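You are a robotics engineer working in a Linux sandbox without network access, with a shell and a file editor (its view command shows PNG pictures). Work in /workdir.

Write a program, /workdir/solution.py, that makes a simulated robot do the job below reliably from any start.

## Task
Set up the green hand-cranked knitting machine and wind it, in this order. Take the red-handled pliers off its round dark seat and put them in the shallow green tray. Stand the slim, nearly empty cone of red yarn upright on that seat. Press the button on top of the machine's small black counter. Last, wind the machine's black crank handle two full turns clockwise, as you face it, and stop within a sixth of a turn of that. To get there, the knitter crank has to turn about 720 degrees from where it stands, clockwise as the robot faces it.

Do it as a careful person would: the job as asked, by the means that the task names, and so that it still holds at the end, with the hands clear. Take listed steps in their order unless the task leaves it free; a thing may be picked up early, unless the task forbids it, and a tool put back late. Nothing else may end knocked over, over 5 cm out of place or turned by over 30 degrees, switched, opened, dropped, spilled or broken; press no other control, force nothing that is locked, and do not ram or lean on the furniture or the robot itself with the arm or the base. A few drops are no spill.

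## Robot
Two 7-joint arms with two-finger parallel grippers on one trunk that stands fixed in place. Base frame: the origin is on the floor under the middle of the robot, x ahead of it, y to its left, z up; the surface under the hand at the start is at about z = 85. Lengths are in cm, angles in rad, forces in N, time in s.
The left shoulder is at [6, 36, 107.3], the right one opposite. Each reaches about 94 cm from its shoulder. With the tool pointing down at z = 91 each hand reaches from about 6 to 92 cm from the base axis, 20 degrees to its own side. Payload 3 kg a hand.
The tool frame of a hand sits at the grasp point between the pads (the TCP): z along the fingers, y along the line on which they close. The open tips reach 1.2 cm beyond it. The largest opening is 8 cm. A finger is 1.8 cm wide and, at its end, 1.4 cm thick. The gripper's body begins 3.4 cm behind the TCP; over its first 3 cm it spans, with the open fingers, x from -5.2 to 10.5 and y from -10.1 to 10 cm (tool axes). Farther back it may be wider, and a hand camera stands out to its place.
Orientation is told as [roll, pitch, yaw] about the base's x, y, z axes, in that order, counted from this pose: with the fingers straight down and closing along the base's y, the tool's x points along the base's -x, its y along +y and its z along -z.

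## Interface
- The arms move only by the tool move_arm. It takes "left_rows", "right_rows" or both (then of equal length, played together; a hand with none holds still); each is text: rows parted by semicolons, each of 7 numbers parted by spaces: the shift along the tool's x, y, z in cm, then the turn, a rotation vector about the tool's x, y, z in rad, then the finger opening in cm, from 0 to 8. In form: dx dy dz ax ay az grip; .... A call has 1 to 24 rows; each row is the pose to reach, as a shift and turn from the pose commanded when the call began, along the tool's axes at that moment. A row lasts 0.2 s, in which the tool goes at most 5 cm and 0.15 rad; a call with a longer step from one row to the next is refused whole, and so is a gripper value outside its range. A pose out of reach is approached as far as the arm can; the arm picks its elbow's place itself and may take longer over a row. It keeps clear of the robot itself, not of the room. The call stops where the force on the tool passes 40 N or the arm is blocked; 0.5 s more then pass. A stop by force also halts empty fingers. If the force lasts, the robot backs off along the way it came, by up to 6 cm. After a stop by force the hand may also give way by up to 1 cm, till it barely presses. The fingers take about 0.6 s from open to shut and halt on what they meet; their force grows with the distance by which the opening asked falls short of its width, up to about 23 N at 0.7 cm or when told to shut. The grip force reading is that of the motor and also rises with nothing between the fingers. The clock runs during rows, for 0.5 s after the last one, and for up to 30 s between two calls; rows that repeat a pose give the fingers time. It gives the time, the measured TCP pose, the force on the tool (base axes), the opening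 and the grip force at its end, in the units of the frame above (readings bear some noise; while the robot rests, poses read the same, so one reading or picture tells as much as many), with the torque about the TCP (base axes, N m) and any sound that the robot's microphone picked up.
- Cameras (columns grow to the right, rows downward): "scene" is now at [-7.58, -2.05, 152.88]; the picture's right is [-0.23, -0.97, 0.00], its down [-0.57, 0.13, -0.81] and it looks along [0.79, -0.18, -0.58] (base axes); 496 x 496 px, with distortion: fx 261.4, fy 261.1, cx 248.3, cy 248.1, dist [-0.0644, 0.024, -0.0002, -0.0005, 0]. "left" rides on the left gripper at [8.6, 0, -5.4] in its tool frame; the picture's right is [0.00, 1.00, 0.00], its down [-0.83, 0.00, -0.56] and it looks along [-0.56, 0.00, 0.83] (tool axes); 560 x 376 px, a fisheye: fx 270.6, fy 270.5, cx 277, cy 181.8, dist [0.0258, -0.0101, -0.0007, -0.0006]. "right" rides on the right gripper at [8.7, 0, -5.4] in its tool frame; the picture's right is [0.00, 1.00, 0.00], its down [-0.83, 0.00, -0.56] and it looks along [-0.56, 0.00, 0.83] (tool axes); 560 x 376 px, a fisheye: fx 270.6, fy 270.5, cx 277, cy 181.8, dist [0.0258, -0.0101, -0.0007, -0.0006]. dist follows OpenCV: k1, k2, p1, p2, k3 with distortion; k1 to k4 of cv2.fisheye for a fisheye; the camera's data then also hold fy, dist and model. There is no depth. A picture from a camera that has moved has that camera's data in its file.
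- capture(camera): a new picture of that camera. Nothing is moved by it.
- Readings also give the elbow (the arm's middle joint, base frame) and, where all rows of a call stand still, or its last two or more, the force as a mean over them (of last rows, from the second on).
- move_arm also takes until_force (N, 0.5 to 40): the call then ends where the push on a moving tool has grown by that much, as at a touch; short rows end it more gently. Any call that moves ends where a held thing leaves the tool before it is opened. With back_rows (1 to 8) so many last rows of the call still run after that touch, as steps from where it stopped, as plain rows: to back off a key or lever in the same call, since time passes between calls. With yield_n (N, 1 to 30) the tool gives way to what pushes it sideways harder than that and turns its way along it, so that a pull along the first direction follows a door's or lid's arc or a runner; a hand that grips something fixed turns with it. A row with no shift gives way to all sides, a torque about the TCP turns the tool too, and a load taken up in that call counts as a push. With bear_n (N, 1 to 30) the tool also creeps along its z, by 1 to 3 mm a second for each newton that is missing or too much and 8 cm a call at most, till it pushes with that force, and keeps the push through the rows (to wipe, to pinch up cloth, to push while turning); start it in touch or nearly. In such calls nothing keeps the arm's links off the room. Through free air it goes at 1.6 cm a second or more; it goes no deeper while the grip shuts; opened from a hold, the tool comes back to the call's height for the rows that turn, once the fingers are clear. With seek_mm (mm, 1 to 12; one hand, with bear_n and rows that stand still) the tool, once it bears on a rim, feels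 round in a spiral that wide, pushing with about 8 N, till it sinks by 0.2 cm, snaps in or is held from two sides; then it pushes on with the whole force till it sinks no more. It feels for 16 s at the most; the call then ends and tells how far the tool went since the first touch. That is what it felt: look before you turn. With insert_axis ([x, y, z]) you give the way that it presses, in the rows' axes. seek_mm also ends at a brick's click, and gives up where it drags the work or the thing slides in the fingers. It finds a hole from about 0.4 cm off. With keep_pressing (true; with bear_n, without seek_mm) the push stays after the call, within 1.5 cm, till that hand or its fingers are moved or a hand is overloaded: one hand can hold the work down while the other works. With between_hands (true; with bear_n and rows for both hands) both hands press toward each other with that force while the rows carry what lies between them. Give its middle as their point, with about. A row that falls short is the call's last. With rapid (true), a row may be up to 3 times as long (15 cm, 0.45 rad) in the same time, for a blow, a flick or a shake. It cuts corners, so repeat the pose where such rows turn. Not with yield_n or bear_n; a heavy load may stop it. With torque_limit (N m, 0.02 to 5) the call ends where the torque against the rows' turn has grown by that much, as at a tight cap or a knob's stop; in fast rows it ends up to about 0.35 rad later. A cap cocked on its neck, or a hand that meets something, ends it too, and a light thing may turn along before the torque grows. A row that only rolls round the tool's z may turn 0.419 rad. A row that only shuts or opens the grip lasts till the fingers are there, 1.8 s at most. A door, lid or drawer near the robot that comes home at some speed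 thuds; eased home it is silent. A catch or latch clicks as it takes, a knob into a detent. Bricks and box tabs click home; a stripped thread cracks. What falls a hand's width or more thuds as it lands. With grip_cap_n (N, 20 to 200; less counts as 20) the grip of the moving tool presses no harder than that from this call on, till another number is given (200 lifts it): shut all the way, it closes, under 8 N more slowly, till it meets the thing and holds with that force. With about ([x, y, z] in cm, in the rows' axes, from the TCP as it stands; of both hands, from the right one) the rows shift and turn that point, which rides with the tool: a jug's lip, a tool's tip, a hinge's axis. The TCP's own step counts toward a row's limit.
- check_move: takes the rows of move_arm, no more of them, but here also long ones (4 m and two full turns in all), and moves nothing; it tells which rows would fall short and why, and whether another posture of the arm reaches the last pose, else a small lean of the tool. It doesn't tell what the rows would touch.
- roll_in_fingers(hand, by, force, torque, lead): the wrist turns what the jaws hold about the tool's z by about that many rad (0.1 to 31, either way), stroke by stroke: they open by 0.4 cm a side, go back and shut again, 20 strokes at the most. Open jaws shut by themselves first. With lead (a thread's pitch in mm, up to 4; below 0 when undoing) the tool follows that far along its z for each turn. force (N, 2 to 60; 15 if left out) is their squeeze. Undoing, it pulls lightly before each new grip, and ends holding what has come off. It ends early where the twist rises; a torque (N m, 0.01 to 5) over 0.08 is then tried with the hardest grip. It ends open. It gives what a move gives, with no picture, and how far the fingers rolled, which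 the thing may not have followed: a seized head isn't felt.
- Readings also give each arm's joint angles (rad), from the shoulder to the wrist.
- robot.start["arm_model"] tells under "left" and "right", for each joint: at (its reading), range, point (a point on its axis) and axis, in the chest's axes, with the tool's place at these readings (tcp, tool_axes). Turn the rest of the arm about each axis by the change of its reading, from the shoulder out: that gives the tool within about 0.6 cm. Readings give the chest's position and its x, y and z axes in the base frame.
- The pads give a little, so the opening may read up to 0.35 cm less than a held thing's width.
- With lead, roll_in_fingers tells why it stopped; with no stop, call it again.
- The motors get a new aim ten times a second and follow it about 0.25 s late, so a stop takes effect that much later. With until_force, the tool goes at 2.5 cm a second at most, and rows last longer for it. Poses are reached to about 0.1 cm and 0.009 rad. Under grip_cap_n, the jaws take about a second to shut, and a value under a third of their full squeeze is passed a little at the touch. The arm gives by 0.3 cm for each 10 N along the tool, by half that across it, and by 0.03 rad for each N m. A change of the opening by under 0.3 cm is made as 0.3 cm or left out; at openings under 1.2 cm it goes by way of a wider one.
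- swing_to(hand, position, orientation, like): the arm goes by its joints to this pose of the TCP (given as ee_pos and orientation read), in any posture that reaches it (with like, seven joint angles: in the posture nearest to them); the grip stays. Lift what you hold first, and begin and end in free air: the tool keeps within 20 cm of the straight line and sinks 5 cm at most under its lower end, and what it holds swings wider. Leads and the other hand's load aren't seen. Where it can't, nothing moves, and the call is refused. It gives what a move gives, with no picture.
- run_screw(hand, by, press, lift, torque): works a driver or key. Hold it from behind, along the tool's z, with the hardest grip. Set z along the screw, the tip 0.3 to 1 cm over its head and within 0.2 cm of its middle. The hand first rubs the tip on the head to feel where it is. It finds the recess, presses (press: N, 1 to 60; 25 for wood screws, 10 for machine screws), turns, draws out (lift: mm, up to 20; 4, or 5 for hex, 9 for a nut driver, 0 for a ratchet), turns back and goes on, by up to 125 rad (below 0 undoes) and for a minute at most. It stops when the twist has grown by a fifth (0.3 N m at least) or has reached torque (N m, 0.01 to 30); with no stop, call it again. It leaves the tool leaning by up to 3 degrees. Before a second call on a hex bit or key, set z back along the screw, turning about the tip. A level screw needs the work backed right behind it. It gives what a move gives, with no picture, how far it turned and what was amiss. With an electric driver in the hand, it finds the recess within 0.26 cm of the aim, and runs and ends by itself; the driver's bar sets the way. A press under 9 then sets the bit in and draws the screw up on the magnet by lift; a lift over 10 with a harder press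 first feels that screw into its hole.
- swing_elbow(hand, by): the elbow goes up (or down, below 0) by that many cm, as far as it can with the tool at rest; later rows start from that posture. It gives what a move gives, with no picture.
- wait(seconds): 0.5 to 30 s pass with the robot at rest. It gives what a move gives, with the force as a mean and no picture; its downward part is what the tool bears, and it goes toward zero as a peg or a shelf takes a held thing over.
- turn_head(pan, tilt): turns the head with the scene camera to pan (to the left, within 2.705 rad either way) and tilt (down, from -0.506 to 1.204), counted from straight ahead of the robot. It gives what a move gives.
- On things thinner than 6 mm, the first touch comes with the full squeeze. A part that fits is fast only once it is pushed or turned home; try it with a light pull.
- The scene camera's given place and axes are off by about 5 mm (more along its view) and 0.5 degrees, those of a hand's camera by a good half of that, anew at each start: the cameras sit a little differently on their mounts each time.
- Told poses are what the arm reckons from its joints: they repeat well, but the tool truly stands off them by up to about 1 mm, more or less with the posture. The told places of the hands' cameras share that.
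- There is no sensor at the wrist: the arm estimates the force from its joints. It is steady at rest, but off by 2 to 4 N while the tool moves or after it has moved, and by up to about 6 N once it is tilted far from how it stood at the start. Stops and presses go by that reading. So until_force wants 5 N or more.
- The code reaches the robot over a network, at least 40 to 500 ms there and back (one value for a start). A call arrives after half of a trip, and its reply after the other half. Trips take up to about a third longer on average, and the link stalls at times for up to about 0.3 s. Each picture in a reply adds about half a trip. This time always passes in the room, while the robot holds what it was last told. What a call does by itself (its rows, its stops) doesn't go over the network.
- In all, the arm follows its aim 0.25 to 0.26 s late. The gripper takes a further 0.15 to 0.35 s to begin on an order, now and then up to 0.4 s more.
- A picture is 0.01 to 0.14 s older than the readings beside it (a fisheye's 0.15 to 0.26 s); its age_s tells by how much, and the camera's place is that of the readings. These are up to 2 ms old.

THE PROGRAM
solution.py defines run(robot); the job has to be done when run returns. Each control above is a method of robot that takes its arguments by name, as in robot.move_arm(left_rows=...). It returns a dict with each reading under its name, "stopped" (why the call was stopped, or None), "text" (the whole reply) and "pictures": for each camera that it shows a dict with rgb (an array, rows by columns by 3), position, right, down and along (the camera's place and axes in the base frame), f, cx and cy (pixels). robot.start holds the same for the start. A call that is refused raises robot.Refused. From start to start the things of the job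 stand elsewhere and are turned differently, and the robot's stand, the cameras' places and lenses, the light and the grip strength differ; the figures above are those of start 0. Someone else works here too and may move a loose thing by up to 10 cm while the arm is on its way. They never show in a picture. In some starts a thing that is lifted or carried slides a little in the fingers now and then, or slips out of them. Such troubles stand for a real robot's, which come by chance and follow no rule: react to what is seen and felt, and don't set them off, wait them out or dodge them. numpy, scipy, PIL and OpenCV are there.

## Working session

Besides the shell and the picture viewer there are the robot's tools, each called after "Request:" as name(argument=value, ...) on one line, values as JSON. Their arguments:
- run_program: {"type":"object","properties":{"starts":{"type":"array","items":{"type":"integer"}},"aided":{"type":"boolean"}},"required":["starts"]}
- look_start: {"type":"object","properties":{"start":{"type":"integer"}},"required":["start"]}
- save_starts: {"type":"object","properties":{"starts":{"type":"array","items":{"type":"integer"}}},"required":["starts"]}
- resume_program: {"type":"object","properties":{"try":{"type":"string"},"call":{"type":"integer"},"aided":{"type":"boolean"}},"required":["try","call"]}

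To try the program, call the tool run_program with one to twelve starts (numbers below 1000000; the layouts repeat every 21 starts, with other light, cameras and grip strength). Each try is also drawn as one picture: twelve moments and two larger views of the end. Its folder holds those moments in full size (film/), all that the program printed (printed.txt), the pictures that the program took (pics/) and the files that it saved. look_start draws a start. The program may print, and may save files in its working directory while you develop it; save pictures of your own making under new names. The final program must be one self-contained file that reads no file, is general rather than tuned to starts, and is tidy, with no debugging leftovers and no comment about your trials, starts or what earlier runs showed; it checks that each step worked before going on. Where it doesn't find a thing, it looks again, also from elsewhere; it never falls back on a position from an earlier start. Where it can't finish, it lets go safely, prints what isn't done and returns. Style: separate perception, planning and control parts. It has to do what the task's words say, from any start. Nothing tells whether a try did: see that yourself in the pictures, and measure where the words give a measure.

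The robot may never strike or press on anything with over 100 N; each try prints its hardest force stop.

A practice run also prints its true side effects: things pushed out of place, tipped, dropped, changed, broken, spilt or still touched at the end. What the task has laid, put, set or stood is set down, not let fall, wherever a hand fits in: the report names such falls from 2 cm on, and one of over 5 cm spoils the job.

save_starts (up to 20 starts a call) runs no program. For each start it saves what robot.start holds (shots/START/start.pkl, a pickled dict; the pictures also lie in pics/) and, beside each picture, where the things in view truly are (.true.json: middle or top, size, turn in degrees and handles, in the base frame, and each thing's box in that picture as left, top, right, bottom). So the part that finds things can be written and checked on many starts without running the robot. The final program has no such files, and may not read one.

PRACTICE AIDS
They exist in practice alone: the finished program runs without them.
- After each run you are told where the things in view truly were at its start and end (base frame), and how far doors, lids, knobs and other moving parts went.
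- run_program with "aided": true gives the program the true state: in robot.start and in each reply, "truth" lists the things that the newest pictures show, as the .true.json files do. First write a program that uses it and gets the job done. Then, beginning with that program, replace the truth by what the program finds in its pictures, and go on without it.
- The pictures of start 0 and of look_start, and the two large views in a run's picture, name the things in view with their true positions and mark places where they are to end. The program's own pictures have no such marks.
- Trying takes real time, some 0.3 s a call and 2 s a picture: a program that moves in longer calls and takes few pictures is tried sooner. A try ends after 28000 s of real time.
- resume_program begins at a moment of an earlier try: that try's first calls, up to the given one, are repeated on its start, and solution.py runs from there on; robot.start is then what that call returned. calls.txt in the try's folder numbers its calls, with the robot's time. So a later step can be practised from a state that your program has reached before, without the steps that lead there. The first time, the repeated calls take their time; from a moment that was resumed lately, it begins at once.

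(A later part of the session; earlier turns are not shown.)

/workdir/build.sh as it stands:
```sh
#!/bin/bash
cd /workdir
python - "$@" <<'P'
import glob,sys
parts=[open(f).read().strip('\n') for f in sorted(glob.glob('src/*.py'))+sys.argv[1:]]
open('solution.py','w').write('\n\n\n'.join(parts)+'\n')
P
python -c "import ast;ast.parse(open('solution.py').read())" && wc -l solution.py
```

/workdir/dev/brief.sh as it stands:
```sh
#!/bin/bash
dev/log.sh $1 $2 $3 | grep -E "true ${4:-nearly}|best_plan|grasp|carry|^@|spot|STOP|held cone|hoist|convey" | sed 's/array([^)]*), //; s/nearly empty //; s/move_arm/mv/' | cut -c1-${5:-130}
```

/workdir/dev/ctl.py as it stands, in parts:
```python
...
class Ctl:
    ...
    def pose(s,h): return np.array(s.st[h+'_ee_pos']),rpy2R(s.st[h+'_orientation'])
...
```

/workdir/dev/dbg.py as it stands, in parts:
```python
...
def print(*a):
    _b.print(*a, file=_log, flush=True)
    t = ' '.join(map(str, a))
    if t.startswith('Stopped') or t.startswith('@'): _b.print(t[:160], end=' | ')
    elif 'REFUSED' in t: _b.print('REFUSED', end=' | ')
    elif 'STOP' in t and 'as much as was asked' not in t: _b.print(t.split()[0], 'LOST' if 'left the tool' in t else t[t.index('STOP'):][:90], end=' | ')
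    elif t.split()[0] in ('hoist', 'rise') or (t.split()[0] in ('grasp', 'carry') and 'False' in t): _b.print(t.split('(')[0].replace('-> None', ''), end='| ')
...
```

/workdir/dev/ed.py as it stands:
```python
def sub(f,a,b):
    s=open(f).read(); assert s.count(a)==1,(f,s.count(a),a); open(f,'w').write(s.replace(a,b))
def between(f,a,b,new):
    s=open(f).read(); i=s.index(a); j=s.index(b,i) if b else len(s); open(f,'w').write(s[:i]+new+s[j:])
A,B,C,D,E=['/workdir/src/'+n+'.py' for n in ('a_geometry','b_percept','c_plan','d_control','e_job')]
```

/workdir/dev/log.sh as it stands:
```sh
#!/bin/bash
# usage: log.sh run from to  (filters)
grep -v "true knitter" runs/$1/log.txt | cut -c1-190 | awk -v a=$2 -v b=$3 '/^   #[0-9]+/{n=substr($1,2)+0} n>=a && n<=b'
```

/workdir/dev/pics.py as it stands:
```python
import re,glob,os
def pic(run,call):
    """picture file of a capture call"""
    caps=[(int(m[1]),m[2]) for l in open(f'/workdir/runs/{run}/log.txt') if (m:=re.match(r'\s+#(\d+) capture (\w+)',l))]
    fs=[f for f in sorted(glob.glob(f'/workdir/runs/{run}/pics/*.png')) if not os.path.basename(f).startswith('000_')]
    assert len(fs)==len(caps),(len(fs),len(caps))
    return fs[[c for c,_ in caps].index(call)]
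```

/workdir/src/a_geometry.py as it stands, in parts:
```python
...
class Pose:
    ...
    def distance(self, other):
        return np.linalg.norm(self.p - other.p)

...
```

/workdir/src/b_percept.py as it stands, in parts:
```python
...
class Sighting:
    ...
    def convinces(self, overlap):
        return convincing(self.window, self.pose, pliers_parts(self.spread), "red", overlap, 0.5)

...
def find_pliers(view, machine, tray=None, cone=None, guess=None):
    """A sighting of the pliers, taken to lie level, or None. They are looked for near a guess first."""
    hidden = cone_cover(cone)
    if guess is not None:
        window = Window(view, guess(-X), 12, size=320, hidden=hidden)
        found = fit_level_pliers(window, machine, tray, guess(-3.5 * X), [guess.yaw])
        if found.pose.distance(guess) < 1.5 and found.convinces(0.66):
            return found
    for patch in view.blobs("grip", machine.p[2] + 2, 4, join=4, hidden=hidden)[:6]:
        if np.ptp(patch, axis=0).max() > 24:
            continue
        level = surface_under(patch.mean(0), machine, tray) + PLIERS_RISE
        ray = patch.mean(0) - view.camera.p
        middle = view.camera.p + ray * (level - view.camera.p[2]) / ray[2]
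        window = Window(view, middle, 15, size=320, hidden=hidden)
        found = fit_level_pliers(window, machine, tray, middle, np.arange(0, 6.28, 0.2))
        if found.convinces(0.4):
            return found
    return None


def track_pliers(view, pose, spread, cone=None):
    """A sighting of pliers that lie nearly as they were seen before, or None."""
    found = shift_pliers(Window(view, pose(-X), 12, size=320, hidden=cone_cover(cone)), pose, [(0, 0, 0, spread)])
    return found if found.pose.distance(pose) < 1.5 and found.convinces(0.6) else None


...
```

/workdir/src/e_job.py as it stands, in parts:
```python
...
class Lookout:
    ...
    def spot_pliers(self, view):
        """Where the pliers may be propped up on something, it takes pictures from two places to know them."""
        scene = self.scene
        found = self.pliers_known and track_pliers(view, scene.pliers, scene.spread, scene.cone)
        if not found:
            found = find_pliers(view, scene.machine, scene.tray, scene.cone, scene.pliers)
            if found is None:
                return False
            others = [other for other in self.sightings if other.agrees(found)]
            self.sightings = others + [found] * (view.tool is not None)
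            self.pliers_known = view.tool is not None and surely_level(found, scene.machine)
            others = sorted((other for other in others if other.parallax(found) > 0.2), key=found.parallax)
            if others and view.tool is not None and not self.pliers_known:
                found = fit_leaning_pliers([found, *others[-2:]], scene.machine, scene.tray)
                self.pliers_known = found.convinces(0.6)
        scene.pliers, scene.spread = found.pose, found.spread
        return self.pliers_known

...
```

```bash
cd /workdir && python - <<'P'
exec(open('dev/ed.py').read())
sub(B,"return found if found.pose.distance(pose) < 1.5 and found.convinces(0.6) else None","return found if found.pose.distance(pose) < 1.5 and found.convinces(0.55) else None")
sub(E,"self.pliers_known = found.convinces(0.6)","self.pliers_known = found.convinces(0.52)")
sub(B,"if found.pose.distance(guess) < 1.5 and found.convinces(0.66):","if found.pose.distance(guess) < 1.5 and found.convinces(0.6):")
P
./build.sh dev/dbg.py dev/drop_cone.py
```

```text
2026 solution.py
```

Request:
run_program(starts=[48,51,55], aided=true)

```text
start 48: the program ran to its end; ended at 135 s after 89 calls; force stops 0; side effects: cone end tipped; picture: runs/014_start48/film.png
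truly, at the start (base frame, cm): pliers middle [79.7, -1.1, 87.9], turned 105.0 degrees; passed sample tray top [46.3, 16.1, 85.4], turned 88.0 degrees; nearly empty cone middle [60.8, -6.8, 93.7], turned 94.0 degrees; knitter supply seat top [81.0, 0.0, 87.1], turned -90.0 degrees; knitter zero button middle [69.0, -13.5, 91.6], slid to -0.0 (shut 0.0, open 0.4); knitter crank middle [62.8, -27.0, 99.0], turned to 0.0 degrees (shut 0.0, open 360.0); wax ring middle [39.0, -24.8, 85.8], turned 90.0 degrees; passed sample tray middle [46.3, 16.1, 86.7], turned 88.0 degrees; knitter cam ring middle [82.0, -27.2, 110.3], turned to 0.0 degrees (shut 0.0, open 360.0); hand winder platter middle [68.0, 50.5, 98.7], turned to 0.0 degrees (shut 0.0, open 360.0)
truly, at the end (base frame, cm): pliers middle [48.0, 16.8, 86.2], turned 61.0 degrees; passed sample tray top [46.4, 16.1, 85.4], turned 88.0 degrees; nearly empty cone middle [76.3, -2.8, 90.1], turned 41.0 degrees; knitter supply seat top [81.0, 0.0, 87.1], turned -90.0 degrees; knitter zero button middle [69.0, -13.5, 91.6], slid to -0.0 (shut 0.0, open 0.4); knitter crank middle [62.8, -27.0, 99.0], turned to 0.0 degrees (shut 0.0, open 360.0); hand winder crank middle [56.7, 50.5, 90.2], turned to 0.0 degrees (shut 0.0, open 360.0); hand winder platter middle [68.0, 50.5, 98.7], turned to 0.0 degrees (shut 0.0, open 360.0)
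truly, parts that move: knitter zero button slides from 0 (shut) to 4 (open) mm: -0 at the start, -0 to -0 on the way, -0 at the end; knitter crank turns from 0 (shut) to 360 (open) degrees: 0 at the start, 0 to 0 on the way, 0 at the end; knitter cam ring turns from 0 (shut) to 360 (open) degrees: 0 at the start, 0 to 0 on the way, 0 at the end; hand winder platter turns from 0 (shut) to 360 (open) degrees: 0 at the start, 0 to 0 on the way, 0 at the end; hand winder crank turns from 0 (shut) to 360 (open) degrees: 0 at the start, 0 to 0 on the way, 0 at the end; guides drawer slides from 0 (shut) to 360 (open) mm: 0 at the start, 0 to 0 on the way, 0 at the end
rise left 4  | @drop 0 n49 at [-6. -2.  5.] tilt 95 err [-0.5  0.   0.2] | #64 LOST | rise right 10  | hoist right cone   -> False | carry right cone  -> False | @FAIL ly95 the cone could not be put in place |

start 51: the program ran to its end; ended at 199 s after 139 calls; force stops 0; side effects: cone end tipped; cone end was dropped, not set down; picture: runs/014_start51/film.png
truly, at the start (base frame, cm): pliers middle [78.1, 5.1, 87.9], turned -109.0 degrees; passed sample tray top [35.9, 31.2, 85.4], turned 49.0 degrees; nearly empty cone middle [38.1, 4.9, 93.7], turned 20.0 degrees; knitter supply seat top [76.0, 5.0, 87.1], turned -90.0 degrees; knitter zero button middle [64.0, -8.5, 91.6], slid to -0.0 (shut 0.0, open 0.4); knitter crank middle [57.8, -22.0, 99.0], turned to 0.0 degrees (shut 0.0, open 360.0); knitter cam ring middle [77.0, -22.1, 110.3], turned to 0.0 degrees (shut 0.0, open 360.0); hand winder platter middle [63.0, 55.5, 98.7], turned to 0.0 degrees (shut 0.0, open 360.0); passed sample tray middle [35.9, 31.2, 86.7], turned 49.0 degrees; wax ring middle [46.3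, -12.0, 85.8], turned 90.0 degrees
truly, at the end (base frame, cm): pliers middle [35.3, 30.6, 86.2], turned -105.0 degrees; passed sample tray top [35.9, 31.2, 85.4], turned 49.0 degrees; nearly empty cone middle [75.6, 1.9, 90.1], turned -131.0 degrees; knitter supply seat top [76.0, 5.0, 87.1], turned -90.0 degrees; knitter zero button middle [64.0, -8.5, 91.6], slid to -0.0 (shut 0.0, open 0.4); knitter crank middle [57.8, -22.0, 99.0], turned to 0.0 degrees (shut 0.0, open 360.0); hand winder platter middle [63.0, 55.5, 98.7], turned to 0.0 degrees (shut 0.0, open 360.0); hand winder crank middle [51.7, 55.5, 90.2], turned to 0.0 degrees (shut 0.0, open 360.0)
truly, parts that move: knitter zero button slides from 0 (shut) to 4 (open) mm: -0 at the start, -0 to -0 on the way, -0 at the end; knitter crank turns from 0 (shut) to 360 (open) degrees: 0 at the start, 0 to 0 on the way, 0 at the end; knitter cam ring turns from 0 (shut) to 360 (open) degrees: 0 at the start, 0 to 0 on the way, 0 at the end; hand winder platter turns from 0 (shut) to 360 (open) degrees: 0 at the start, 0 to 0 on the way, 0 at the end; hand winder crank turns from 0 (shut) to 360 (open) degrees: 0 at the start, 0 to 0 on the way, 0 at the end; guides drawer slides from 0 (shut) to 360 (open) mm: 0 at the start, 0 to 0 on the way, 0 at the end
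rise left 4  | @drop 0 n55 at [-27.  -9.   9.] tilt 0 err [0.4 0.5 0. ] | @ok up83 [ 0.  -0.  10.8] t0 | rise left 4  | @drop 1 n95 at [-11.  -3.   4.] tilt 95 err [-0.6  0.5  0.2] | @FAIL ly95 the cone could not be put in place |

start 55: the program ran to its end; ended at 257 s after 150 calls; force stops 0; side effects: cone end tipped; cone end was dropped, not set down; picture: runs/014_start55/film.png
truly, at the start (base frame, cm): pliers middle [80.7, 11.8, 87.9], turned -88.0 degrees; passed sample tray top [44.5, 34.2, 85.4], turned 66.0 degrees; nearly empty cone middle [48.4, -9.0, 93.7], turned -117.0 degrees; knitter supply seat top [81.0, 10.0, 87.1], turned -90.0 degrees; knitter zero button middle [69.0, -3.5, 91.6], slid to -0.0 (shut 0.0, open 0.4); knitter crank middle [62.8, -17.0, 99.0], turned to 0.0 degrees (shut 0.0, open 360.0); knitter cam ring middle [82.0, -17.2, 110.3], turned to 0.0 degrees (shut 0.0, open 360.0); wax ring middle [39.0, -15.1, 85.8], turned 90.0 degrees; passed sample tray middle [44.5, 34.2, 86.7], turned 66.0 degrees
truly, at the end (base frame, cm): pliers middle [44.7, 33.8, 86.2], turned -88.0 degrees; passed sample tray top [44.5, 34.2, 85.4], turned 66.0 degrees; nearly empty cone middle [65.5, 3.9, 91.9], turned -29.0 degrees; knitter supply seat top [81.0, 10.0, 87.1], turned -90.0 degrees; knitter zero button middle [69.0, -3.5, 91.6], slid to -0.0 (shut 0.0, open 0.4); knitter crank middle [62.8, -17.0, 99.0], turned to 0.0 degrees (shut 0.0, open 360.0); hand winder crank middle [56.7, 60.5, 90.2], turned to 0.0 degrees (shut 0.0, open 360.0)
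truly, parts that move: knitter zero button slides from 0 (shut) to 4 (open) mm: -0 at the start, -0 to -0 on the way, -0 at the end; knitter crank turns from 0 (shut) to 360 (open) degrees: 0 at the start, 0 to 0 on the way, 0 at the end; knitter cam ring turns from 0 (shut) to 360 (open) degrees: 0 at the start, 0 to 0 on the way, 0 at the end; hand winder crank turns from 0 (shut) to 360 (open) degrees: 0 at the start, 0 to 0 on the way, 0 at the end; guides drawer slides from 0 (shut) to 360 (open) mm: 0 at the start, 0 to 0 on the way, 0 at the end; hand winder platter turns from 0 (shut) to 360 (open) degrees: 0 at the start, 0 to 0 on the way, 0 at the end
rise left 4  | @drop 0 n52 at [-30. -11.   3.] tilt 95 err [0.5 0.1 0.2] | @ok ly95 [ 0.4 -0.3 10.8] t0 | rise left 4  | @drop 1 n95 at [-15.  -6.   7.] tilt 61 err [-0.3  0.4 -2.2] | grasp left cone  -> False | grasp left cone  -> False | grasp left cone  -> False | grasp left cone  -> False | grasp left cone  -> False | grasp left cone  -> False | grasp left cone  -> False | grasp left cone  -> False | @FAIL ly83 ly83 up83 ly83 ly83 ly83 ly95 ly95 the cone could not be put in place |
```

```bash
cd /workdir && dev/log.sh 014_start48 49 90 | cut -c1-175
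```

```text
   #49 capture left
      true nearly empty cone [74.5, -2.4, 90.1] 45.0 95
spot cone True mid [74.05 -2.39 90.34] tilt 95 to -28 
@drop 0 n49 at [-6. -2.  5.] tilt 95 err [-0.5  0.   0.2]
best_plan  0 -> ('right', array([ 1.  ,  1.08, -1.17,  1.1 ,  1.06,  1.42, -2.63]), ['grip [-0.4  -0.05 12.36] op 8.0 w 5.7']) (2.1s)
   #50 swing_to l n=1 t=80.5 p=[78.05, 11.36, 119.87] o=[-1.279, 0.497, 0.925] F=[-3.3, -4.9, -1.7] gap=8.0/0.0 q=[-0.52  0.47  1.04  1.67  1.51  0.18  0.1 ] d=0.03
   #51 swing_to l n=1 t=82.4 p=[67.46, 28.45, 123.91] o=[-0.698, -0.22, 0.489] F=[-1.9, -4.7, -1.6] gap=8.0/0.0 q=[-0.61 -0.11  0.6   1.93  0.76  0.91  0.04] d=0.07
   #52 swing_to l n=1 t=84.3 p=[33.71, 53.05, 127.06] o=[-0.005, -0.003, 0.548] F=[1.0, -2.6, -1.8] gap=8.0/0.0 q=[-0.53 -0.7  -0.01  2.2  -0.    1.64  0.  ] d=0.02
   #53 swing_to r n=1 t=86.9 p=[35.82, -39.81, 132.43] o=[0.37, -0.413, 0.782] F=[-1.1, -1.9, 2.5] gap=8.0/0.0 q=[ 0.27 -0.77 -0.44  2.09  0.25  1.78 -0.87] d=0.01
   #54 swing_to r n=1 t=89.0 p=[35.97, -30.44, 135.91] o=[-0.318, -1.067, 2.515] F=[1.4, -3.9, 4.7] gap=8.0/0.1 q=[ 0.93 -0.71 -0.83  1.97  0.59  1.98 -1.84] d=0.15
   #55 swing_to r n=1 t=91.2 p=[37.9, -19.62, 135.46] o=[-1.627, -0.515, -1.927] F=[2.2, -5.1, 7.5] gap=8.0/0.0 q=[ 1.81 -0.68 -1.38  1.86  0.89  2.19 -2.72] d=0.23
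   #56 swing_to r n=1 t=93.4 p=[54.78, -5.68, 131.5] o=[-0.68, -0.45, 3.087] F=[0.0, -3.6, 5.2] gap=8.0/0.1 q=[ 1.42  0.22 -1.3   1.47  0.99  1.82 -2.68] d=0.03
   #57 swing_to r n=1 t=95.4 p=[76.71, -5.17, 100.49] o=[-0.122, -0.004, 2.649] F=[-1.3, -0.8, 1.3] gap=8.0/0.1 q=[ 0.97  1.03 -1.08  1.1   0.97  1.38 -2.61] d=0.09
   #58 move_arm r n=1 t=96.2 p=[76.7, -5.18, 100.48] o=[-0.115, 0.001, 2.641] F=[-1.4, -0.7, 1.2] gap=8.0/0.0
   #59 capture right
spot cone True mid [74.42 -2.1  90.35] tilt 95 to -28 
   #60 move_arm r n=2 t=97.2 p=[77.36, -4.68, 96.88] o=[-0.122, -0.004, 2.641] F=[-0.7, -1.5, 1.3] gap=8.0/0.0
   #61 capture right
spot cone True mid [74.51 -2.11 90.35] tilt 95 to -29 
   #62 move_arm r n=17 t=101.3 p=[77.69, -3.92, 90.4] o=[-0.121, -0.002, 2.623] F=[2.1, -1.4, 3.2] gap=8.0/0.0
   #63 move_arm r n=2 t=103.2 p=[77.7, -3.88, 90.4] o=[-0.122, -0.002, 2.623] F=[1.6, -1.1, 1.9] gap=5.62/40.9
grasp right cone  -> True (0.1s)
   #64 move_arm r n=4 t=105.5 p=[77.71, -3.87, 100.41] o=[-0.115, 0.002, 2.621] F=[-1.4, -0.3, 3.1] gap=2.51/0.2 STOP stopped in row 4 (right hand): the held thing left the to
rise right 10 -> None (0.0s)
   #65 swing_to r n=1 t=107.1 p=[76.32, -0.81, 103.97] o=[0.114, 0.366, 2.674] F=[-1.6, 0.4, 0.4] gap=0.0/32.1 q=[ 1.    0.97 -0.88  1.    0.35  1.26 -2.29] d=0.07
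   #66 swing_to r n=1 t=108.6 p=[74.62, 6.05, 110.59] o=[0.27, 0.77, 2.894] F=[-1.4, 1.2, -0.1] gap=0.0/31.7 q=[ 1.12  0.9  -0.78  1.02 -0.2   1.13 -2.07] d=0.05
   #67 swing_to r n=1 t=110.6 p=[75.06, 0.31, 113.42] o=[0.407, 1.408, 2.944] F=[-2.6, 2.3, 0.5] gap=0.0/31.5 q=[ 1.23  0.74 -0.78  1.41 -1.1   0.99 -1.29] d=0.02
   #68 swing_to r n=1 t=112.5 p=[70.6, 1.55, 108.44] o=[-3.124, 1.482, -0.122] F=[-4.6, 4.7, 1.9] gap=0.0/32.6 q=[ 1.35  0.59 -0.8   1.81 -1.97  0.83 -0.53] d=0.02
hoist right cone   -> False (0.1s)
carry right cone  -> False (1.0s)
   #69 move_arm r n=9 t=114.8 p=[60.7, 2.91, 117.53] o=[-3.136, 1.482, -0.136] F=[-3.1, 3.4, 2.0] gap=0.0/32.1
   #70 move_arm r n=2 t=116.6 p=[60.69, 2.91, 117.55] o=[-3.131, 1.482, -0.131] F=[-3.2, 3.1, 1.9] gap=8.0/0.1
let_go right cone  -> None (0.0s)
   #71 capture right
      true nearly empty cone [76.3, -2.8, 90.1] 41.0 95
spot cone True mid [76.15 -2.33 90.34] tilt 96 to -30 
best_plan  1 -> None (0.2s)
best_plan  1 -> None (0.2s)
   #72 swing_to r n=1 t=118.8 p=[64.36, -0.55, 110.87] o=[0.302, 1.187, -3.099] F=[-4.1, 2.7, 0.9] gap=8.0/0.1 q=[ 1.39  0.27 -0.76  1.96 -1.43  0.74 -1.23] d=0.02
   #73 swing_to r n=1 t=120.3 p=[68.74, -1.02, 109.68] o=[0.002, 0.918, 3.0] F=[-4.2, 3.6, 0.9] gap=8.0/0.1 q=[ 1.21  0.35 -0.74  1.87 -0.92  0.43 -1.66] d=0.02
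   #74 capture right
spot cone True mid [76.24 -2.52 90.34] tilt 96 to -31 
search cone -> None (0.2s)
best_plan  2 -> None (0.2s)
best_plan  2 -> None (0.2s)
   #75 swing_to r n=1 t=121.7 p=[68.87, -1.15, 109.68] o=[0.003, 0.92, 3.002] F=[-4.1, 4.1, 1.5] gap=8.0/0.1 q=[ 1.21  0.35 -0.74  1.87 -0.92  0.43 -1.67] d=0.02
   #76 capture right
spot cone True mid [76.25 -2.52 90.34] tilt 96 to -31 
search cone -> None (0.2s)
best_plan  3 -> None (0.2s)
best_plan  3 -> None (0.2s)
   #77 swing_to r n=1 t=123.2 p=[68.86, -1.15, 109.68] o=[0.003, 0.92, 3.0] F=[-4.1, 4.2, 1.5] gap=8.0/0.0 q=[ 1.21  0.35 -0.74  1.87 -0.92  0.42 -1.67] d=0.02
   #78 capture right
spot cone True mid [76.2  -2.46 90.34] tilt 96 to -31 
search cone -> None (0.2s)
best_plan  4 -> None (0.2s)
best_plan  4 -> None (0.2s)
   #79 swing_to r n=1 t=124.6 p=[68.81, -1.13, 109.69] o=[0.003, 0.92, 3.0] F=[-3.9, 4.5, 1.2] gap=8.0/0.0 q=[ 1.21  0.35 -0.74  1.87 -0.92  0.43 -1.66] d=0.02
   #80 capture right
spot cone True mid [76.25 -2.54 90.34] tilt 96 to -31 
search cone -> None (0.2s)
best_plan  5 -> None (0.2s)
best_plan  5 -> None (0.2s)
   #81 swing_to r n=1 t=126.1 p=[68.82, -1.14, 109.68] o=[0.003, 0.92, 3.0] F=[-3.8, 4.9, 1.0] gap=8.0/0.0 q=[ 1.21  0.35 -0.74  1.87 -0.92  0.43 -1.66] d=0.02
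   #82 capture right
spot cone True mid [76.19 -2.45 90.34] tilt 96 to -32 
search cone -> None (0.2s)
best_plan  6 -> None (0.2s)
best_plan  6 -> None (0.2s)
   #83 swing_to r n=1 t=127.6 p=[68.82, -1.14, 109.68] o=[0.003, 0.92, 3.0] F=[-3.8, 4.9, 1.0] gap=8.0/0.1 q=[ 1.21  0.35 -0.74  1.87 -0.92  0.43 -1.66] d=0.02
   #84 capture right
spot cone True mid [76.19 -2.45 90.34] tilt 96 to -32 
search cone -> None (0.2s)
best_plan  7 -> None (0.2s)
best_plan  7 -> None (0.2s)
   #85 swing_to r n=1 t=129.0 p=[68.82, -1.14, 109.69] o=[0.003, 0.92, 3.0] F=[-3.8, 4.8, 1.1] gap=8.0/0.0 q=[ 1.21  0.35 -0.74  1.87 -0.92  0.43 -1.66] d=0.02
   #86 capture right
spot cone True mid [76.19 -2.5  90.34] tilt 96 to -32 
search cone -> None (0.2s)
@FAIL ly95 the cone could not be put in place
   #87 swing_to r n=1 t=131.2 p=[51.19, -2.97, 136.81] o=[-0.862, 0.66, 2.456] F=[-4.4, 4.8, 2.0] gap=8.0/0.2 q=[ 1.08 -0.45 -0.36  2.13 -0.81  0.53 -1.58] d=0.02
   #88 swing_to r n=1 t=133.2 p=[52.26, -38.81, 131.39] o=[-0.537, -0.078, 1.009] F=[0.5, 0.0, 1.0] gap=8.0/0.1 q=[ 0.26 -0.57 -0.17  2.16 -0.4   1.09 -0.79] d=0.01
   #89 swing_to r n=1 t=135.2 p=[33.67, -52.98, 127.04] o=[0.0, 0.002, -0.55] F=[-1.2, -0.9, 2.1] gap=8.0/0.0 q=[-0.53 -0.7  -0.01  2.2  -0.01  1.64  0.01] d=0.02
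```

```bash
cd /workdir && dev/log.sh 014_start51 95 140 | cut -c1-175; echo ======; dev/brief.sh 014_start55 90 150
```

```text
   #95 capture left
spot cone True mid [64.69  1.99 89.74] tilt 96 to -56 
search cone -> None (0.3s)
@drop 1 n95 at [-11.  -3.   4.] tilt 95 err [-0.6  0.5  0.2]
best_plan  0 -> ('left', array([ 0.66,  0.59, -0.14,  1.42,  0.08,  1.15, -0.47]), ['grip [-0.4   0.   12.36] op 7.0 w 5.7']) (7.5s)
   #96 swing_to l n=1 t=149.9 p=[64.22, 10.28, 110.3] o=[-0.162, -0.057, -0.63] F=[-1.9, 0.6, 2.8] gap=8.01/0.1 q=[-0.01  0.26  0.43  1.68  0.07  1.2  -0.26] d=0.01
   #97 swing_to l n=1 t=151.9 p=[66.83, -1.2, 99.75] o=[0.003, 0.01, -0.972] F=[-3.2, 0.9, 2.4] gap=8.01/0.1 q=[ 0.67  0.59 -0.15  1.42  0.09  1.15 -0.47] d=0.01
   #98 move_arm l n=1 t=152.7 p=[66.83, -1.04, 99.74] o=[-0.004, 0.016, -0.972] F=[-0.8, -0.4, 2.2] gap=8.01/0.0
   #99 capture left
spot cone True mid [64.89  1.86 89.74] tilt 96 to -56 
   #100 move_arm l n=2 t=153.8 p=[67.05, -1.23, 96.26] o=[0.004, 0.01, -0.972] F=[-2.2, -0.6, 0.4] gap=8.01/0.0
   #101 capture left
spot cone True mid [65.17  1.74 89.74] tilt 96 to -56 
   #102 move_arm l n=2 t=155.3 p=[66.99, -1.3, 96.3] o=[0.0, 0.005, -0.972] F=[-2.1, 1.9, 0.9] gap=7.0/0.0
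   #103 move_arm l n=18 t=159.5 p=[67.32, -1.19, 89.9] o=[0.002, 0.009, -0.976] F=[-2.6, 2.8, 6.6] gap=6.99/0.1
   #104 move_arm l n=2 t=161.3 p=[67.24, -1.31, 89.82] o=[0.002, 0.011, -0.972] F=[-1.3, -0.3, 2.2] gap=5.58/29.3
grasp left cone  -> True (0.1s)
   #105 move_arm l n=4 t=162.8 p=[67.26, -1.32, 94.25] o=[0.0, 0.011, -0.972] F=[-0.9, -0.1, -0.5] gap=5.58/28.9
   #106 capture left
      true nearly empty cone [65.3, 1.6, 94.0] -147.0 95
held cone mid [65.42  1.45 89.08] tilt 41 to -56 assumed mid [65.18  1.72 94.22] tilt 96 to -56
convey_cone left    -> False (0.4s)
   #107 move_arm l n=6 t=165.2 p=[67.24, -1.35, 102.94] o=[0.002, 0.012, -0.972] F=[-2.8, 0.8, -0.3] gap=5.58/28.9
   #108 capture left
      true nearly empty cone [65.3, 1.5, 102.7] -147.0 95
held cone None assumed mid [65.4   1.43 97.78] tilt 41 to -56
   #109 move_arm l n=4 t=166.7 p=[69.59, 0.66, 103.97] o=[-0.002, -0.194, -0.843] F=[-2.1, -0.6, 0.4] gap=5.58/28.3
   #110 capture left
      true nearly empty cone [67.4, 3.2, 103.0] -136.0 83
held cone None assumed mid [68.15  2.32 98.24] tilt 29 to -48
   #111 move_arm l n=4 t=168.2 p=[71.85, 2.63, 104.42] o=[0.002, -0.401, -0.71] F=[-2.3, 0.2, 0.2] gap=5.58/28.4
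   #112 capture left
      true nearly empty cone [69.5, 4.6, 102.8] -125.0 71
held cone None assumed mid [71.14  3.3  98.36] tilt 18 to -41
   #113 move_arm l n=4 t=169.6 p=[74.06, 4.48, 104.15] o=[-0.001, -0.602, -0.578] F=[-3.0, -0.4, 2.7] gap=5.58/29.5
   #114 capture left
      true nearly empty cone [71.8, 5.9, 101.9] -115.0 60
held cone None assumed mid [74.29  4.37 98.01] tilt 6 to -33
   #115 move_arm l n=2 t=170.7 p=[75.22, 5.59, 103.81] o=[0.0, -0.71, -0.509] F=[-2.6, -0.4, 0.8] gap=5.58/28.9
   #116 capture left
      true nearly empty cone [73.1, 6.7, 101.3] -110.0 54
held cone None assumed mid [76.04  5.18 97.74] tilt 0 to 151
convey_cone left    -> True (0.1s)
   #117 move_arm l n=2 t=171.9 p=[75.28, 5.48, 102.75] o=[0.0, -0.712, -0.511] F=[-1.4, 0.6, 2.0] gap=5.58/28.9
   #118 move_arm l n=12 t=174.8 p=[75.18, 5.52, 100.36] o=[0.0, -0.712, -0.511] F=[-1.9, 0.4, 2.9] gap=5.58/28.9
carry left cone  -> True (0.7s)
   #119 move_arm l n=2 t=176.2 p=[75.17, 5.5, 100.37] o=[0.0, -0.712, -0.511] F=[-2.0, 0.5, 3.6] gap=7.97/0.3
   #120 move_arm l n=8 t=178.4 p=[69.55, 8.72, 112.24] o=[0.0, -0.712, -0.51] F=[-2.8, 0.8, -0.1] gap=7.97/0.0
let_go left cone  -> None (0.0s)
   #121 capture left
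      true nearly empty cone [75.6, 1.9, 90.1] -131.0 95
spot cone True mid [74.43  2.49 90.34] tilt 96 to -25 
   #122 swing_to l n=1 t=183.2 p=[67.64, 5.77, 109.7] o=[0.004, 0.918, 2.684] F=[-1.8, 1.1, 0.9] gap=7.97/0.0 q=[ 0.41  0.19  0.03  2.17 -0.06 -0.14 -3.09] d=0.09
   #123 capture left
spot cone True mid [75.52  2.06 90.34] tilt 96 to -23 
search cone -> None (0.2s)
best_plan  1 -> None (0.2s)
best_plan  1 -> None (0.2s)
   #124 swing_to l n=1 t=184.7 p=[68.76, 5.44, 109.68] o=[0.005, 0.916, 2.688] F=[-3.3, 0.4, 1.3] gap=7.97/0.1 q=[ 0.4   0.22  0.04  2.13 -0.06 -0.12 -3.09] d=0.05
   #125 capture left
spot cone True mid [75.52  2.01 90.34] tilt 96 to -23 
search cone -> None (0.2s)
best_plan  2 -> None (0.2s)
best_plan  2 -> None (0.2s)
   #126 swing_to l n=1 t=186.1 p=[68.7, 5.32, 109.69] o=[0.005, 0.918, 2.686] F=[-2.6, 1.4, 2.0] gap=7.97/0.1 q=[ 0.41  0.22  0.04  2.13 -0.06 -0.12 -3.09] d=0.04
   #127 capture left
spot cone True mid [75.52  2.08 90.34] tilt 96 to -23 
search cone -> None (0.2s)
best_plan  3 -> None (0.2s)
best_plan  3 -> None (0.2s)
   #128 swing_to l n=1 t=187.6 p=[68.7, 5.32, 109.69] o=[0.005, 0.918, 2.686] F=[-2.5, 1.4, 2.0] gap=7.97/0.0 q=[ 0.41  0.22  0.04  2.13 -0.06 -0.12 -3.09] d=0.04
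   #129 capture left
spot cone True mid [75.54  2.08 90.34] tilt 96 to -23 
search cone -> None (0.2s)
best_plan  4 -> None (0.2s)
best_plan  4 -> None (0.2s)
   #130 swing_to l n=1 t=189.0 p=[68.7, 5.32, 109.69] o=[0.005, 0.918, 2.686] F=[-2.6, 1.4, 1.9] gap=7.97/0.1 q=[ 0.41  0.22  0.04  2.13 -0.06 -0.12 -3.09] d=0.04
   #131 capture left
spot cone True mid [75.57  2.08 90.34] tilt 96 to -23 
search cone -> None (0.2s)
best_plan  5 -> None (0.2s)
best_plan  5 -> None (0.2s)
   #132 swing_to l n=1 t=190.4 p=[68.7, 5.32, 109.69] o=[0.005, 0.918, 2.686] F=[-2.6, 1.4, 2.1] gap=7.97/0.1 q=[ 0.41  0.22  0.04  2.13 -0.06 -0.12 -3.09] d=0.04
   #133 capture left
spot cone True mid [75.52  2.08 90.34] tilt 96 to -23 
search cone -> None (0.2s)
best_plan  6 -> None (0.2s)
best_plan  6 -> None (0.2s)
   #134 swing_to l n=1 t=191.8 p=[68.7, 5.32, 109.69] o=[0.005, 0.918, 2.686] F=[-2.7, 1.4, 2.0] gap=7.97/0.1 q=[ 0.41  0.22  0.04  2.13 -0.06 -0.12 -3.09] d=0.04
   #135 capture left
spot cone True mid [75.54  2.08 90.34] tilt 96 to -23 
search cone -> None (0.2s)
best_plan  7 -> None (0.2s)
best_plan  7 -> None (0.2s)
   #136 swing_to l n=1 t=193.3 p=[68.7, 5.32, 109.68] o=[0.005, 0.918, 2.686] F=[-2.6, 1.3, 2.1] gap=7.97/0.1 q=[ 0.41  0.22  0.04  2.13 -0.06 -0.12 -3.09] d=0.04
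   #137 capture left
spot cone True mid [75.57  2.08 90.34] tilt 96 to -23 
search cone -> None (0.2s)
@FAIL ly95 the cone could not be put in place
   #138 swing_to l n=1 t=196.3 p=[62.32, 39.2, 119.74] o=[0.459, 0.021, -1.508] F=[0.3, 0.6, -0.2] gap=7.97/0.1 q=[-0.05 -0.24 -0.    2.17 -0.04  0.76 -1.54] d=0.02
   #139 swing_to l n=1 t=199.2 p=[33.67, 53.02, 127.03] o=[0.0, -0.005, 0.553] F=[-2.4, 0.2, 0.6] gap=7.97/0.1 q=[-0.53 -0.7  -0.01  2.2  -0.01  1.64  0.01] d=0.02
======
grasp left cone  -> True (0.1s)
      true cone [65.5, 3.9, 91.9] -29.0 61
spot cone True mid [65.15  4.32 89.7 ] tilt 84 to -62 
@drop 1 n95 at [-15.  -6.   7.] tilt 61 err [-0.3  0.4 -2.2]
best_plan  0 -> ('left', ['grip [-0.38 -0.1  12.45] op 8.0 w 5.7']) (1.4s)
spot cone True mid [64.    6.61 89.33] tilt 105 to 129 
grasp left cone  -> False (0.1s)
spot cone True mid [64.64  5.96 89.57] tilt 100 to 125 
best_plan  1 -> ('left', ['grip [-0.38 -0.1  12.45] op 8.0 w 5.7']) (2.7s)
spot cone False None 
grasp left cone  -> False (0.1s)
spot cone True mid [65.17  5.34 93.7 ] tilt 0 to 0 
best_plan  2 -> ('left', ['grip [ 0.   0.  12.4] op 8.0 w 5.7']) (1.0s)
spot cone True mid [64.94  4.65 89.62] tilt 98 to 105 
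grasp left cone  -> False (0.1s)
spot cone True mid [64.8   4.24 89.59] tilt 98 to 108 
best_plan  3 -> ('left', ['grip [-0.38 -0.1  12.45] op 8.0 w 5.7']) (6.9s)
spot cone False None 
grasp left cone  -> False (0.2s)
spot cone True mid [65.05  2.97 89.61] tilt 100 to 116 
best_plan  4 -> ('left', ['grip [-0.39 -0.05 12.45] op 8.0 w 5.7']) (5.0s)
spot cone False None 
grasp left cone  -> False (0.1s)
spot cone True mid [65.84  3.87 89.73] tilt 96 to 111 
best_plan  5 -> ('left', ['grip [-0.37  0.15 12.45] op 8.0 w 5.7']) (5.3s)
spot cone False None 
grasp left cone  -> False (0.1s)
spot cone True mid [66.14  3.96 89.73] tilt 96 to 121 
best_plan  6 -> ('left', ['grip [-0.37  0.16 12.36] op 8.0 w 5.7']) (4.7s)
spot cone True mid [66.17  4.47 89.73] tilt 96 to 127 
spot cone True mid [66.08  4.2  89.73] tilt 96 to 130 
   #137 mv l n=17 t=234.1 p=[63.11, 6.53, 91.54] o=[0.396, -0.017, -0.848] F=[0.6, 1.4, 0.4] gap=7.96/0.0 STOP stopped in row 12 (
grasp left cone  -> False (0.3s)
      true cone [65.5, 3.9, 91.9] -29.0 62
spot cone True mid [66.09  4.55 89.73] tilt 96 to 129 
best_plan  7 -> ('left', ['grip [-0.4   0.05 12.36] op 8.0 w 5.7']) (5.7s)
spot cone True mid [65.79  4.21 89.73] tilt 96 to 126 
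spot cone True mid [64.4   6.39 93.7 ] tilt 0 to 0 
grasp left cone  -> False (0.3s)
spot cone True mid [65.74  4.38 89.73] tilt 96 to 125 
@FAIL ly83 ly83 up83 ly83 ly83 ly83 ly95 ly95 the cone could not be put in place
```

```bash
cd /workdir && cat dev/pl5.py dev/lying.py dev/held.py; (timeout 550 python dev/pl5.py 11 50 > /tmp/p5a.txt 2>&1 &) ; timeout 550 python dev/pl5.py 12 50 > /tmp/p5b.txt 2>&1; sleep 15; grep -hi -E "none|fail" /tmp/p5a.txt /tmp/p5b.txt | head -30; tail -n 3 /tmp/p5a.txt; wc -l /tmp/p5?.txt
```

```text
exec(open('dev/lib.py').read())
rng=np.random.default_rng(int(sys.argv[1])); n=0; res=[]
while n<int(sys.argv[2]):
    s=rng.integers(21); sc,P=setup(s); sc.pliers=sc.tray*Pose((0,0,1.2))
    x,y,yaw=rng.uniform(-32,6),rng.uniform(-12,12),rng.uniform(-3.14,3.14)
    sc.cone=lying_cone(*sc.machine((x,y,0))[:2],yaw,sc.machine)
    sh=carried(CONE.SHAPE[:5],sc.cone.p,sc.cone.R); sh[:,2]+=.5
    if P['left'].room('cone').clearance(sh)<0: continue
    n+=1; t0=time.time()
    for spare in (.05,-.4):
        r=[(r[0],h,r) for h in HANDS if (r:=P[h].transfer(CONE,spare))]
        if r: break
    if r:
        c,h,(_,q,g)=min(r,key=lambda x:x[0]); k='over' if g.hold.R[2,0]>0 else 'under'; k+='' if spare>0 else '-tight'
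    else: k='NONE'; c=0
    res.append(k)
    if k!='over': print(s,f'({x:.0f},{y:.0f}) b{np.degrees(yaw):.0f} {k} {c:.1f} picks {[len(P[h].picks(CONE,-.4)) for h in HANDS]} {time.time()-t0:.0f}s',flush=True)
import collections; print(collections.Counter(res))
exec(open('/workdir/dev/lib.py').read()); exec(open('/workdir/dev/pics.py').read())
for run in sys.argv[1:]:
    L=open(f'/workdir/runs/{run}/log.txt').read().split('\n'); true=None; prev=None; n=0; out=[]
    for l in L:
        if m:=re.match(r'\s+#(\d+) capture (\w+)',l): call=int(m[1]); cam=m[2]
        if m:=re.search(r'gap=([\d.]+)',l): gap=float(m[1])
        if m:=re.search(r"refine_machine.*True, '\[(.*?)\]",l): mach=Pose(np.array(m[1].split(),float))
        if m:=re.match(r'\s+true nearly empty cone (\[.*\]) (\S+) (\S+)',l): true=(np.array(eval(m[1])),float(m[3]))
        if l.startswith('spot cone') and true and true[1]>30 and n<14:
            n+=1; v=picview(pic(run,call),gap); t0=time.time(); c=find_cone(v,mach,prev); prev=c or prev
            if c is None: out.append(f'#{call}{cam[0]} None'); continue
            w=Window(v,c(8*Z),13)
            out.append(f"#{call}{cam[0]} {(c(8.7*Z)-true[0]).round(1)} t{np.degrees(np.arccos(c.R[2,2]))-true[1]:.0f} b{np.degrees(bearing(c.R[:,2])):.0f} {w.agreement(placed(c,cone_parts(w,c)),'yarn')[0]:.2f}")
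    print(run,' | '.join(out))
exec(open('/workdir/dev/lib.py').read()); exec(open('/workdir/dev/pics.py').read())
def held_cases(pats):
    out=[]
    for f in sorted(sum([glob.glob(f'/workdir/runs/{p}*/log.txt') for p in pats],[])):
        L=open(f).read().split('\n'); run=f.split('/')[-2]; true=None
        for i,l in enumerate(L):
            if m:=re.match(r'\s+#(\d+) capture',l): call=int(m[1])
            if m:=re.search(r'gap=([\d.]+)',l): gap=float(m[1])
            if m:=re.match(r'\s+true nearly empty cone (\[.*\]) (\S+) (\S+)',l): true=(np.array(eval(m[1])),float(m[3]))
            if m:=re.search(r'held cone.*assumed mid \[(.*?)\] tilt (\d+) to (\S+)',l):
                mid=np.array(m[1].split(),float); v=picview(pic(run,call),gap)
                out.append((run,call,v,tilted_cone(*mid,np.radians(float(m[3])),np.radians(float(m[2]))),true))
    return out
if __name__=='__main__':
    ims=[]
    for run,call,v,g,(mid,tilt) in held_cases(['011']):
        c=tilted_cone(*mid,0,0); w=Window(v,g(13*Z),6,size=330)
        print(run,call,v.gap,(mid-g(8.7*Z)).round(1),tilt,np.round(w.agreement(placed(c,cone_parts(w,c)),'yarn'),2))
        ims.append(overlay(w,placed(c,cone_parts(w,c))))
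    cv2.imwrite('/tmp/a.png',np.vstack([np.hstack(ims[i:i+3]) for i in (0,3,6)]))
11 (4,3) b-47 NONE 0.0 picks [0, 0] 0s
3 (-4,1) b58 NONE 0.0 picks [0, 0] 1s
7 (3,-9) b-149 NONE 0.0 picks [0, 0] 0s
13 (-2,-6) b-130 NONE 0.0 picks [0, 0] 1s
16 (5,-11) b177 NONE 0.0 picks [0, 0] 0s
Counter({'over': 44, 'NONE': 5, 'under': 1})
8 (-2,-7) b-132 NONE 0.0 picks [0, 0] 0s
3 (-9,5) b13 NONE 0.0 picks [0, 0] 1s
11 (2,-5) b-100 NONE 0.0 picks [0, 0] 1s
11 (4,11) b-9 NONE 0.0 picks [0, 0] 1s
16 (2,0) b-18 NONE 0.0 picks [0, 0] 1s
12 (3,5) b-34 NONE 0.0 picks [0, 0] 1s
17 (-2,-7) b-126 NONE 0.0 picks [0, 0] 0s
7 (6,3) b-8 NONE 0.0 picks [0, 0] 1s
Counter({'over': 40, 'NONE': 8, 'under': 2})
16 (5,-11) b177 NONE 0.0 picks [0, 0] 0s
1 (-5,1) b-76 under 7.1 picks [2, 0] 0s
Counter({'over': 44, 'NONE': 5, 'under': 1})
  7 /tmp/p5a.txt
 11 /tmp/p5b.txt
 18 total
```

```bash
cd /workdir && ls runs/014_start55 runs/014_start55/pics | head -70 | tr '\n' ' '
```

```text
runs/014_start55: calls.txt film film.png log.txt pics printed.txt solution.py  runs/014_start55/pics: 000_left.json 000_left.png 000_right.json 000_right.png 000_scene.json 000_scene.png 007_scene.json 007_scene.png 009_right.json 009_right.png 013_left.json 013_left.png 017_left.json 017_left.png 022_left.json 022_left.png 024_left.json 024_left.png 031_left.json 031_left.png 040_left.json 040_left.png 042_left.json 042_left.png 045_left.json 045_left.png 050_left.json 050_left.png 052_left.json 052_left.png 061_left.json 061_left.png 065_left.json 065_left.png 069_left.json 069_left.png 071_left.json 071_left.png 076_left.json 076_left.png 079_left.json 079_left.png 081_left.json 081_left.png 083_left.json 083_left.png 086_left.json 086_left.png 088_left.json 088_left.png 090_left.json 090_left.png 093_left.json 093_left.png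 095_left.json 095_left.png 102_left.json 102_left.png 106_left.json 106_left.png 
```

```bash
cd /workdir && python - <<'P'
import cv2,numpy as np
ims=[cv2.imread(f'runs/014_start55/pics/{n}_left.png') for n in ('095','102','106')]+[cv2.imread(f'runs/014_start51/pics/106_left.png')]
cv2.imwrite('/tmp/a.png',np.vstack([np.hstack(ims[:2]),np.hstack(ims[2:])]))
P
```

```text
[ WARN:0@0.027] global loadsave.cpp:275 findDecoder imread_('runs/014_start51/pics/106_left.png'): can't open/read file: check file path/integrity
Traceback (most recent call last):
  File "<stdin>", line 3, in <module>
ValueError: all the input arrays must have same number of dimensions, but the array at index 0 has 3 dimension(s) and the array at index 1 has 1 dimension(s)
```

View /tmp/a.png

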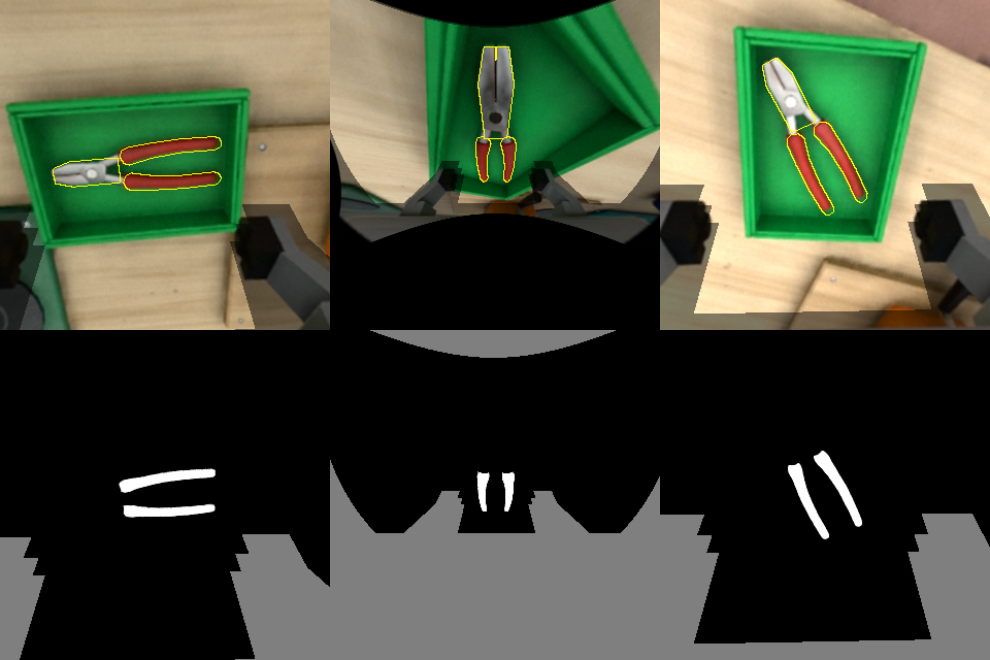

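```bash
cd /workdir && python - <<'P'
exec(open('dev/lib.py').read()); exec(open('dev/pics.py').read())
fs=[pic('014_start55',c) for c in (95,102,106)]+[pic('014_start51',106)]
print(fs)
ims=[cv2.imread(f) for f in fs]
cv2.imwrite('/tmp/a.png',np.vstack([np.hstack(ims[:2]),np.hstack(ims[2:])]))
P
```

```text
Traceback (most recent call last):
  File "<stdin>", line 2, in <module>
  File "<string>", line 7, in pic
ValueError: 102 is not in list
```

View /tmp/a.png

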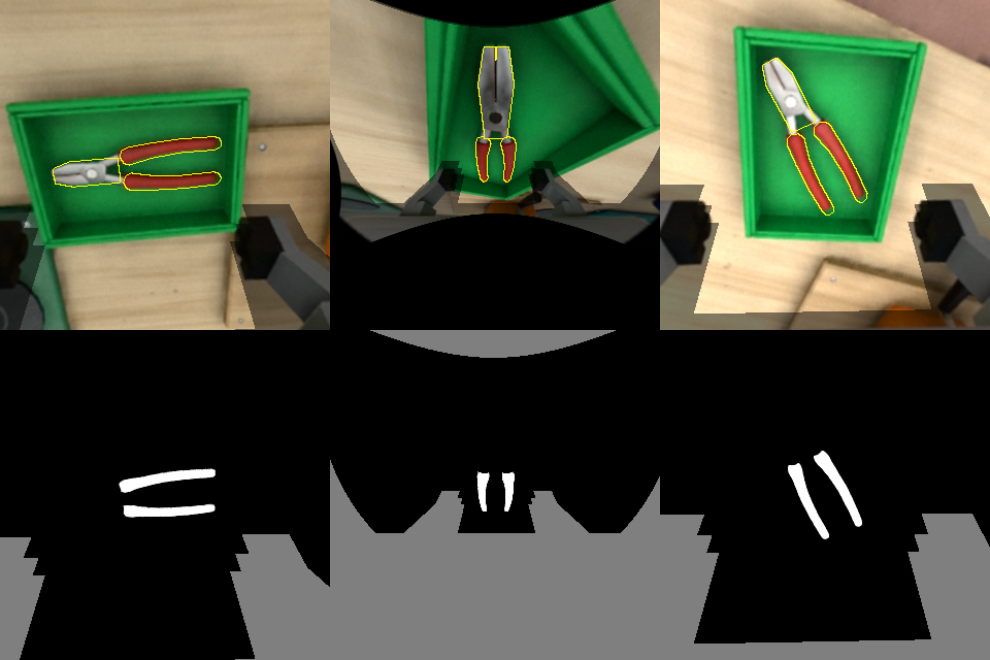

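```bash
cd /workdir && python - <<'P'
exec(open('dev/lib.py').read()); exec(open('dev/pics.py').read())
fs=[f'runs/014_start55/pics/{n}_left.png' for n in ('081','083','088')]+[pic('014_start51',106)]
print(fs, pic('014_start55',95))
ims=[cv2.imread(f) for f in fs]
cv2.imwrite('/tmp/b.png',np.vstack([np.hstack(ims[:2]),np.hstack(ims[2:])]))
P
```

```text
['runs/014_start55/pics/081_left.png', 'runs/014_start55/pics/083_left.png', 'runs/014_start55/pics/088_left.png', '/workdir/runs/014_start51/pics/128_left.png'] /workdir/runs/014_start55/pics/117_left.png
```

```bash
cd /workdir && python - <<'P'
exec(open('dev/lib.py').read()); exec(open('dev/pics.py').read())
caps=[int(m[1]) for l in open('runs/014_start55/log.txt') if (m:=re.match(r'\s+#(\d+) capture',l))]
caps=[c for c in caps if c>=95]; print(caps)
fs=[pic('014_start55',c) for c in caps[:3]]+[pic('014_start51',106)]
ims=[cv2.imread(f) for f in fs]
cv2.imwrite('/tmp/b.png',np.vstack([np.hstack(ims[:2]),np.hstack(ims[2:])]))
P
```

```text
[95, 101, 103, 107, 109, 112, 114, 118, 120, 123, 125, 129, 131, 134, 136, 139, 144, 146, 148]
```

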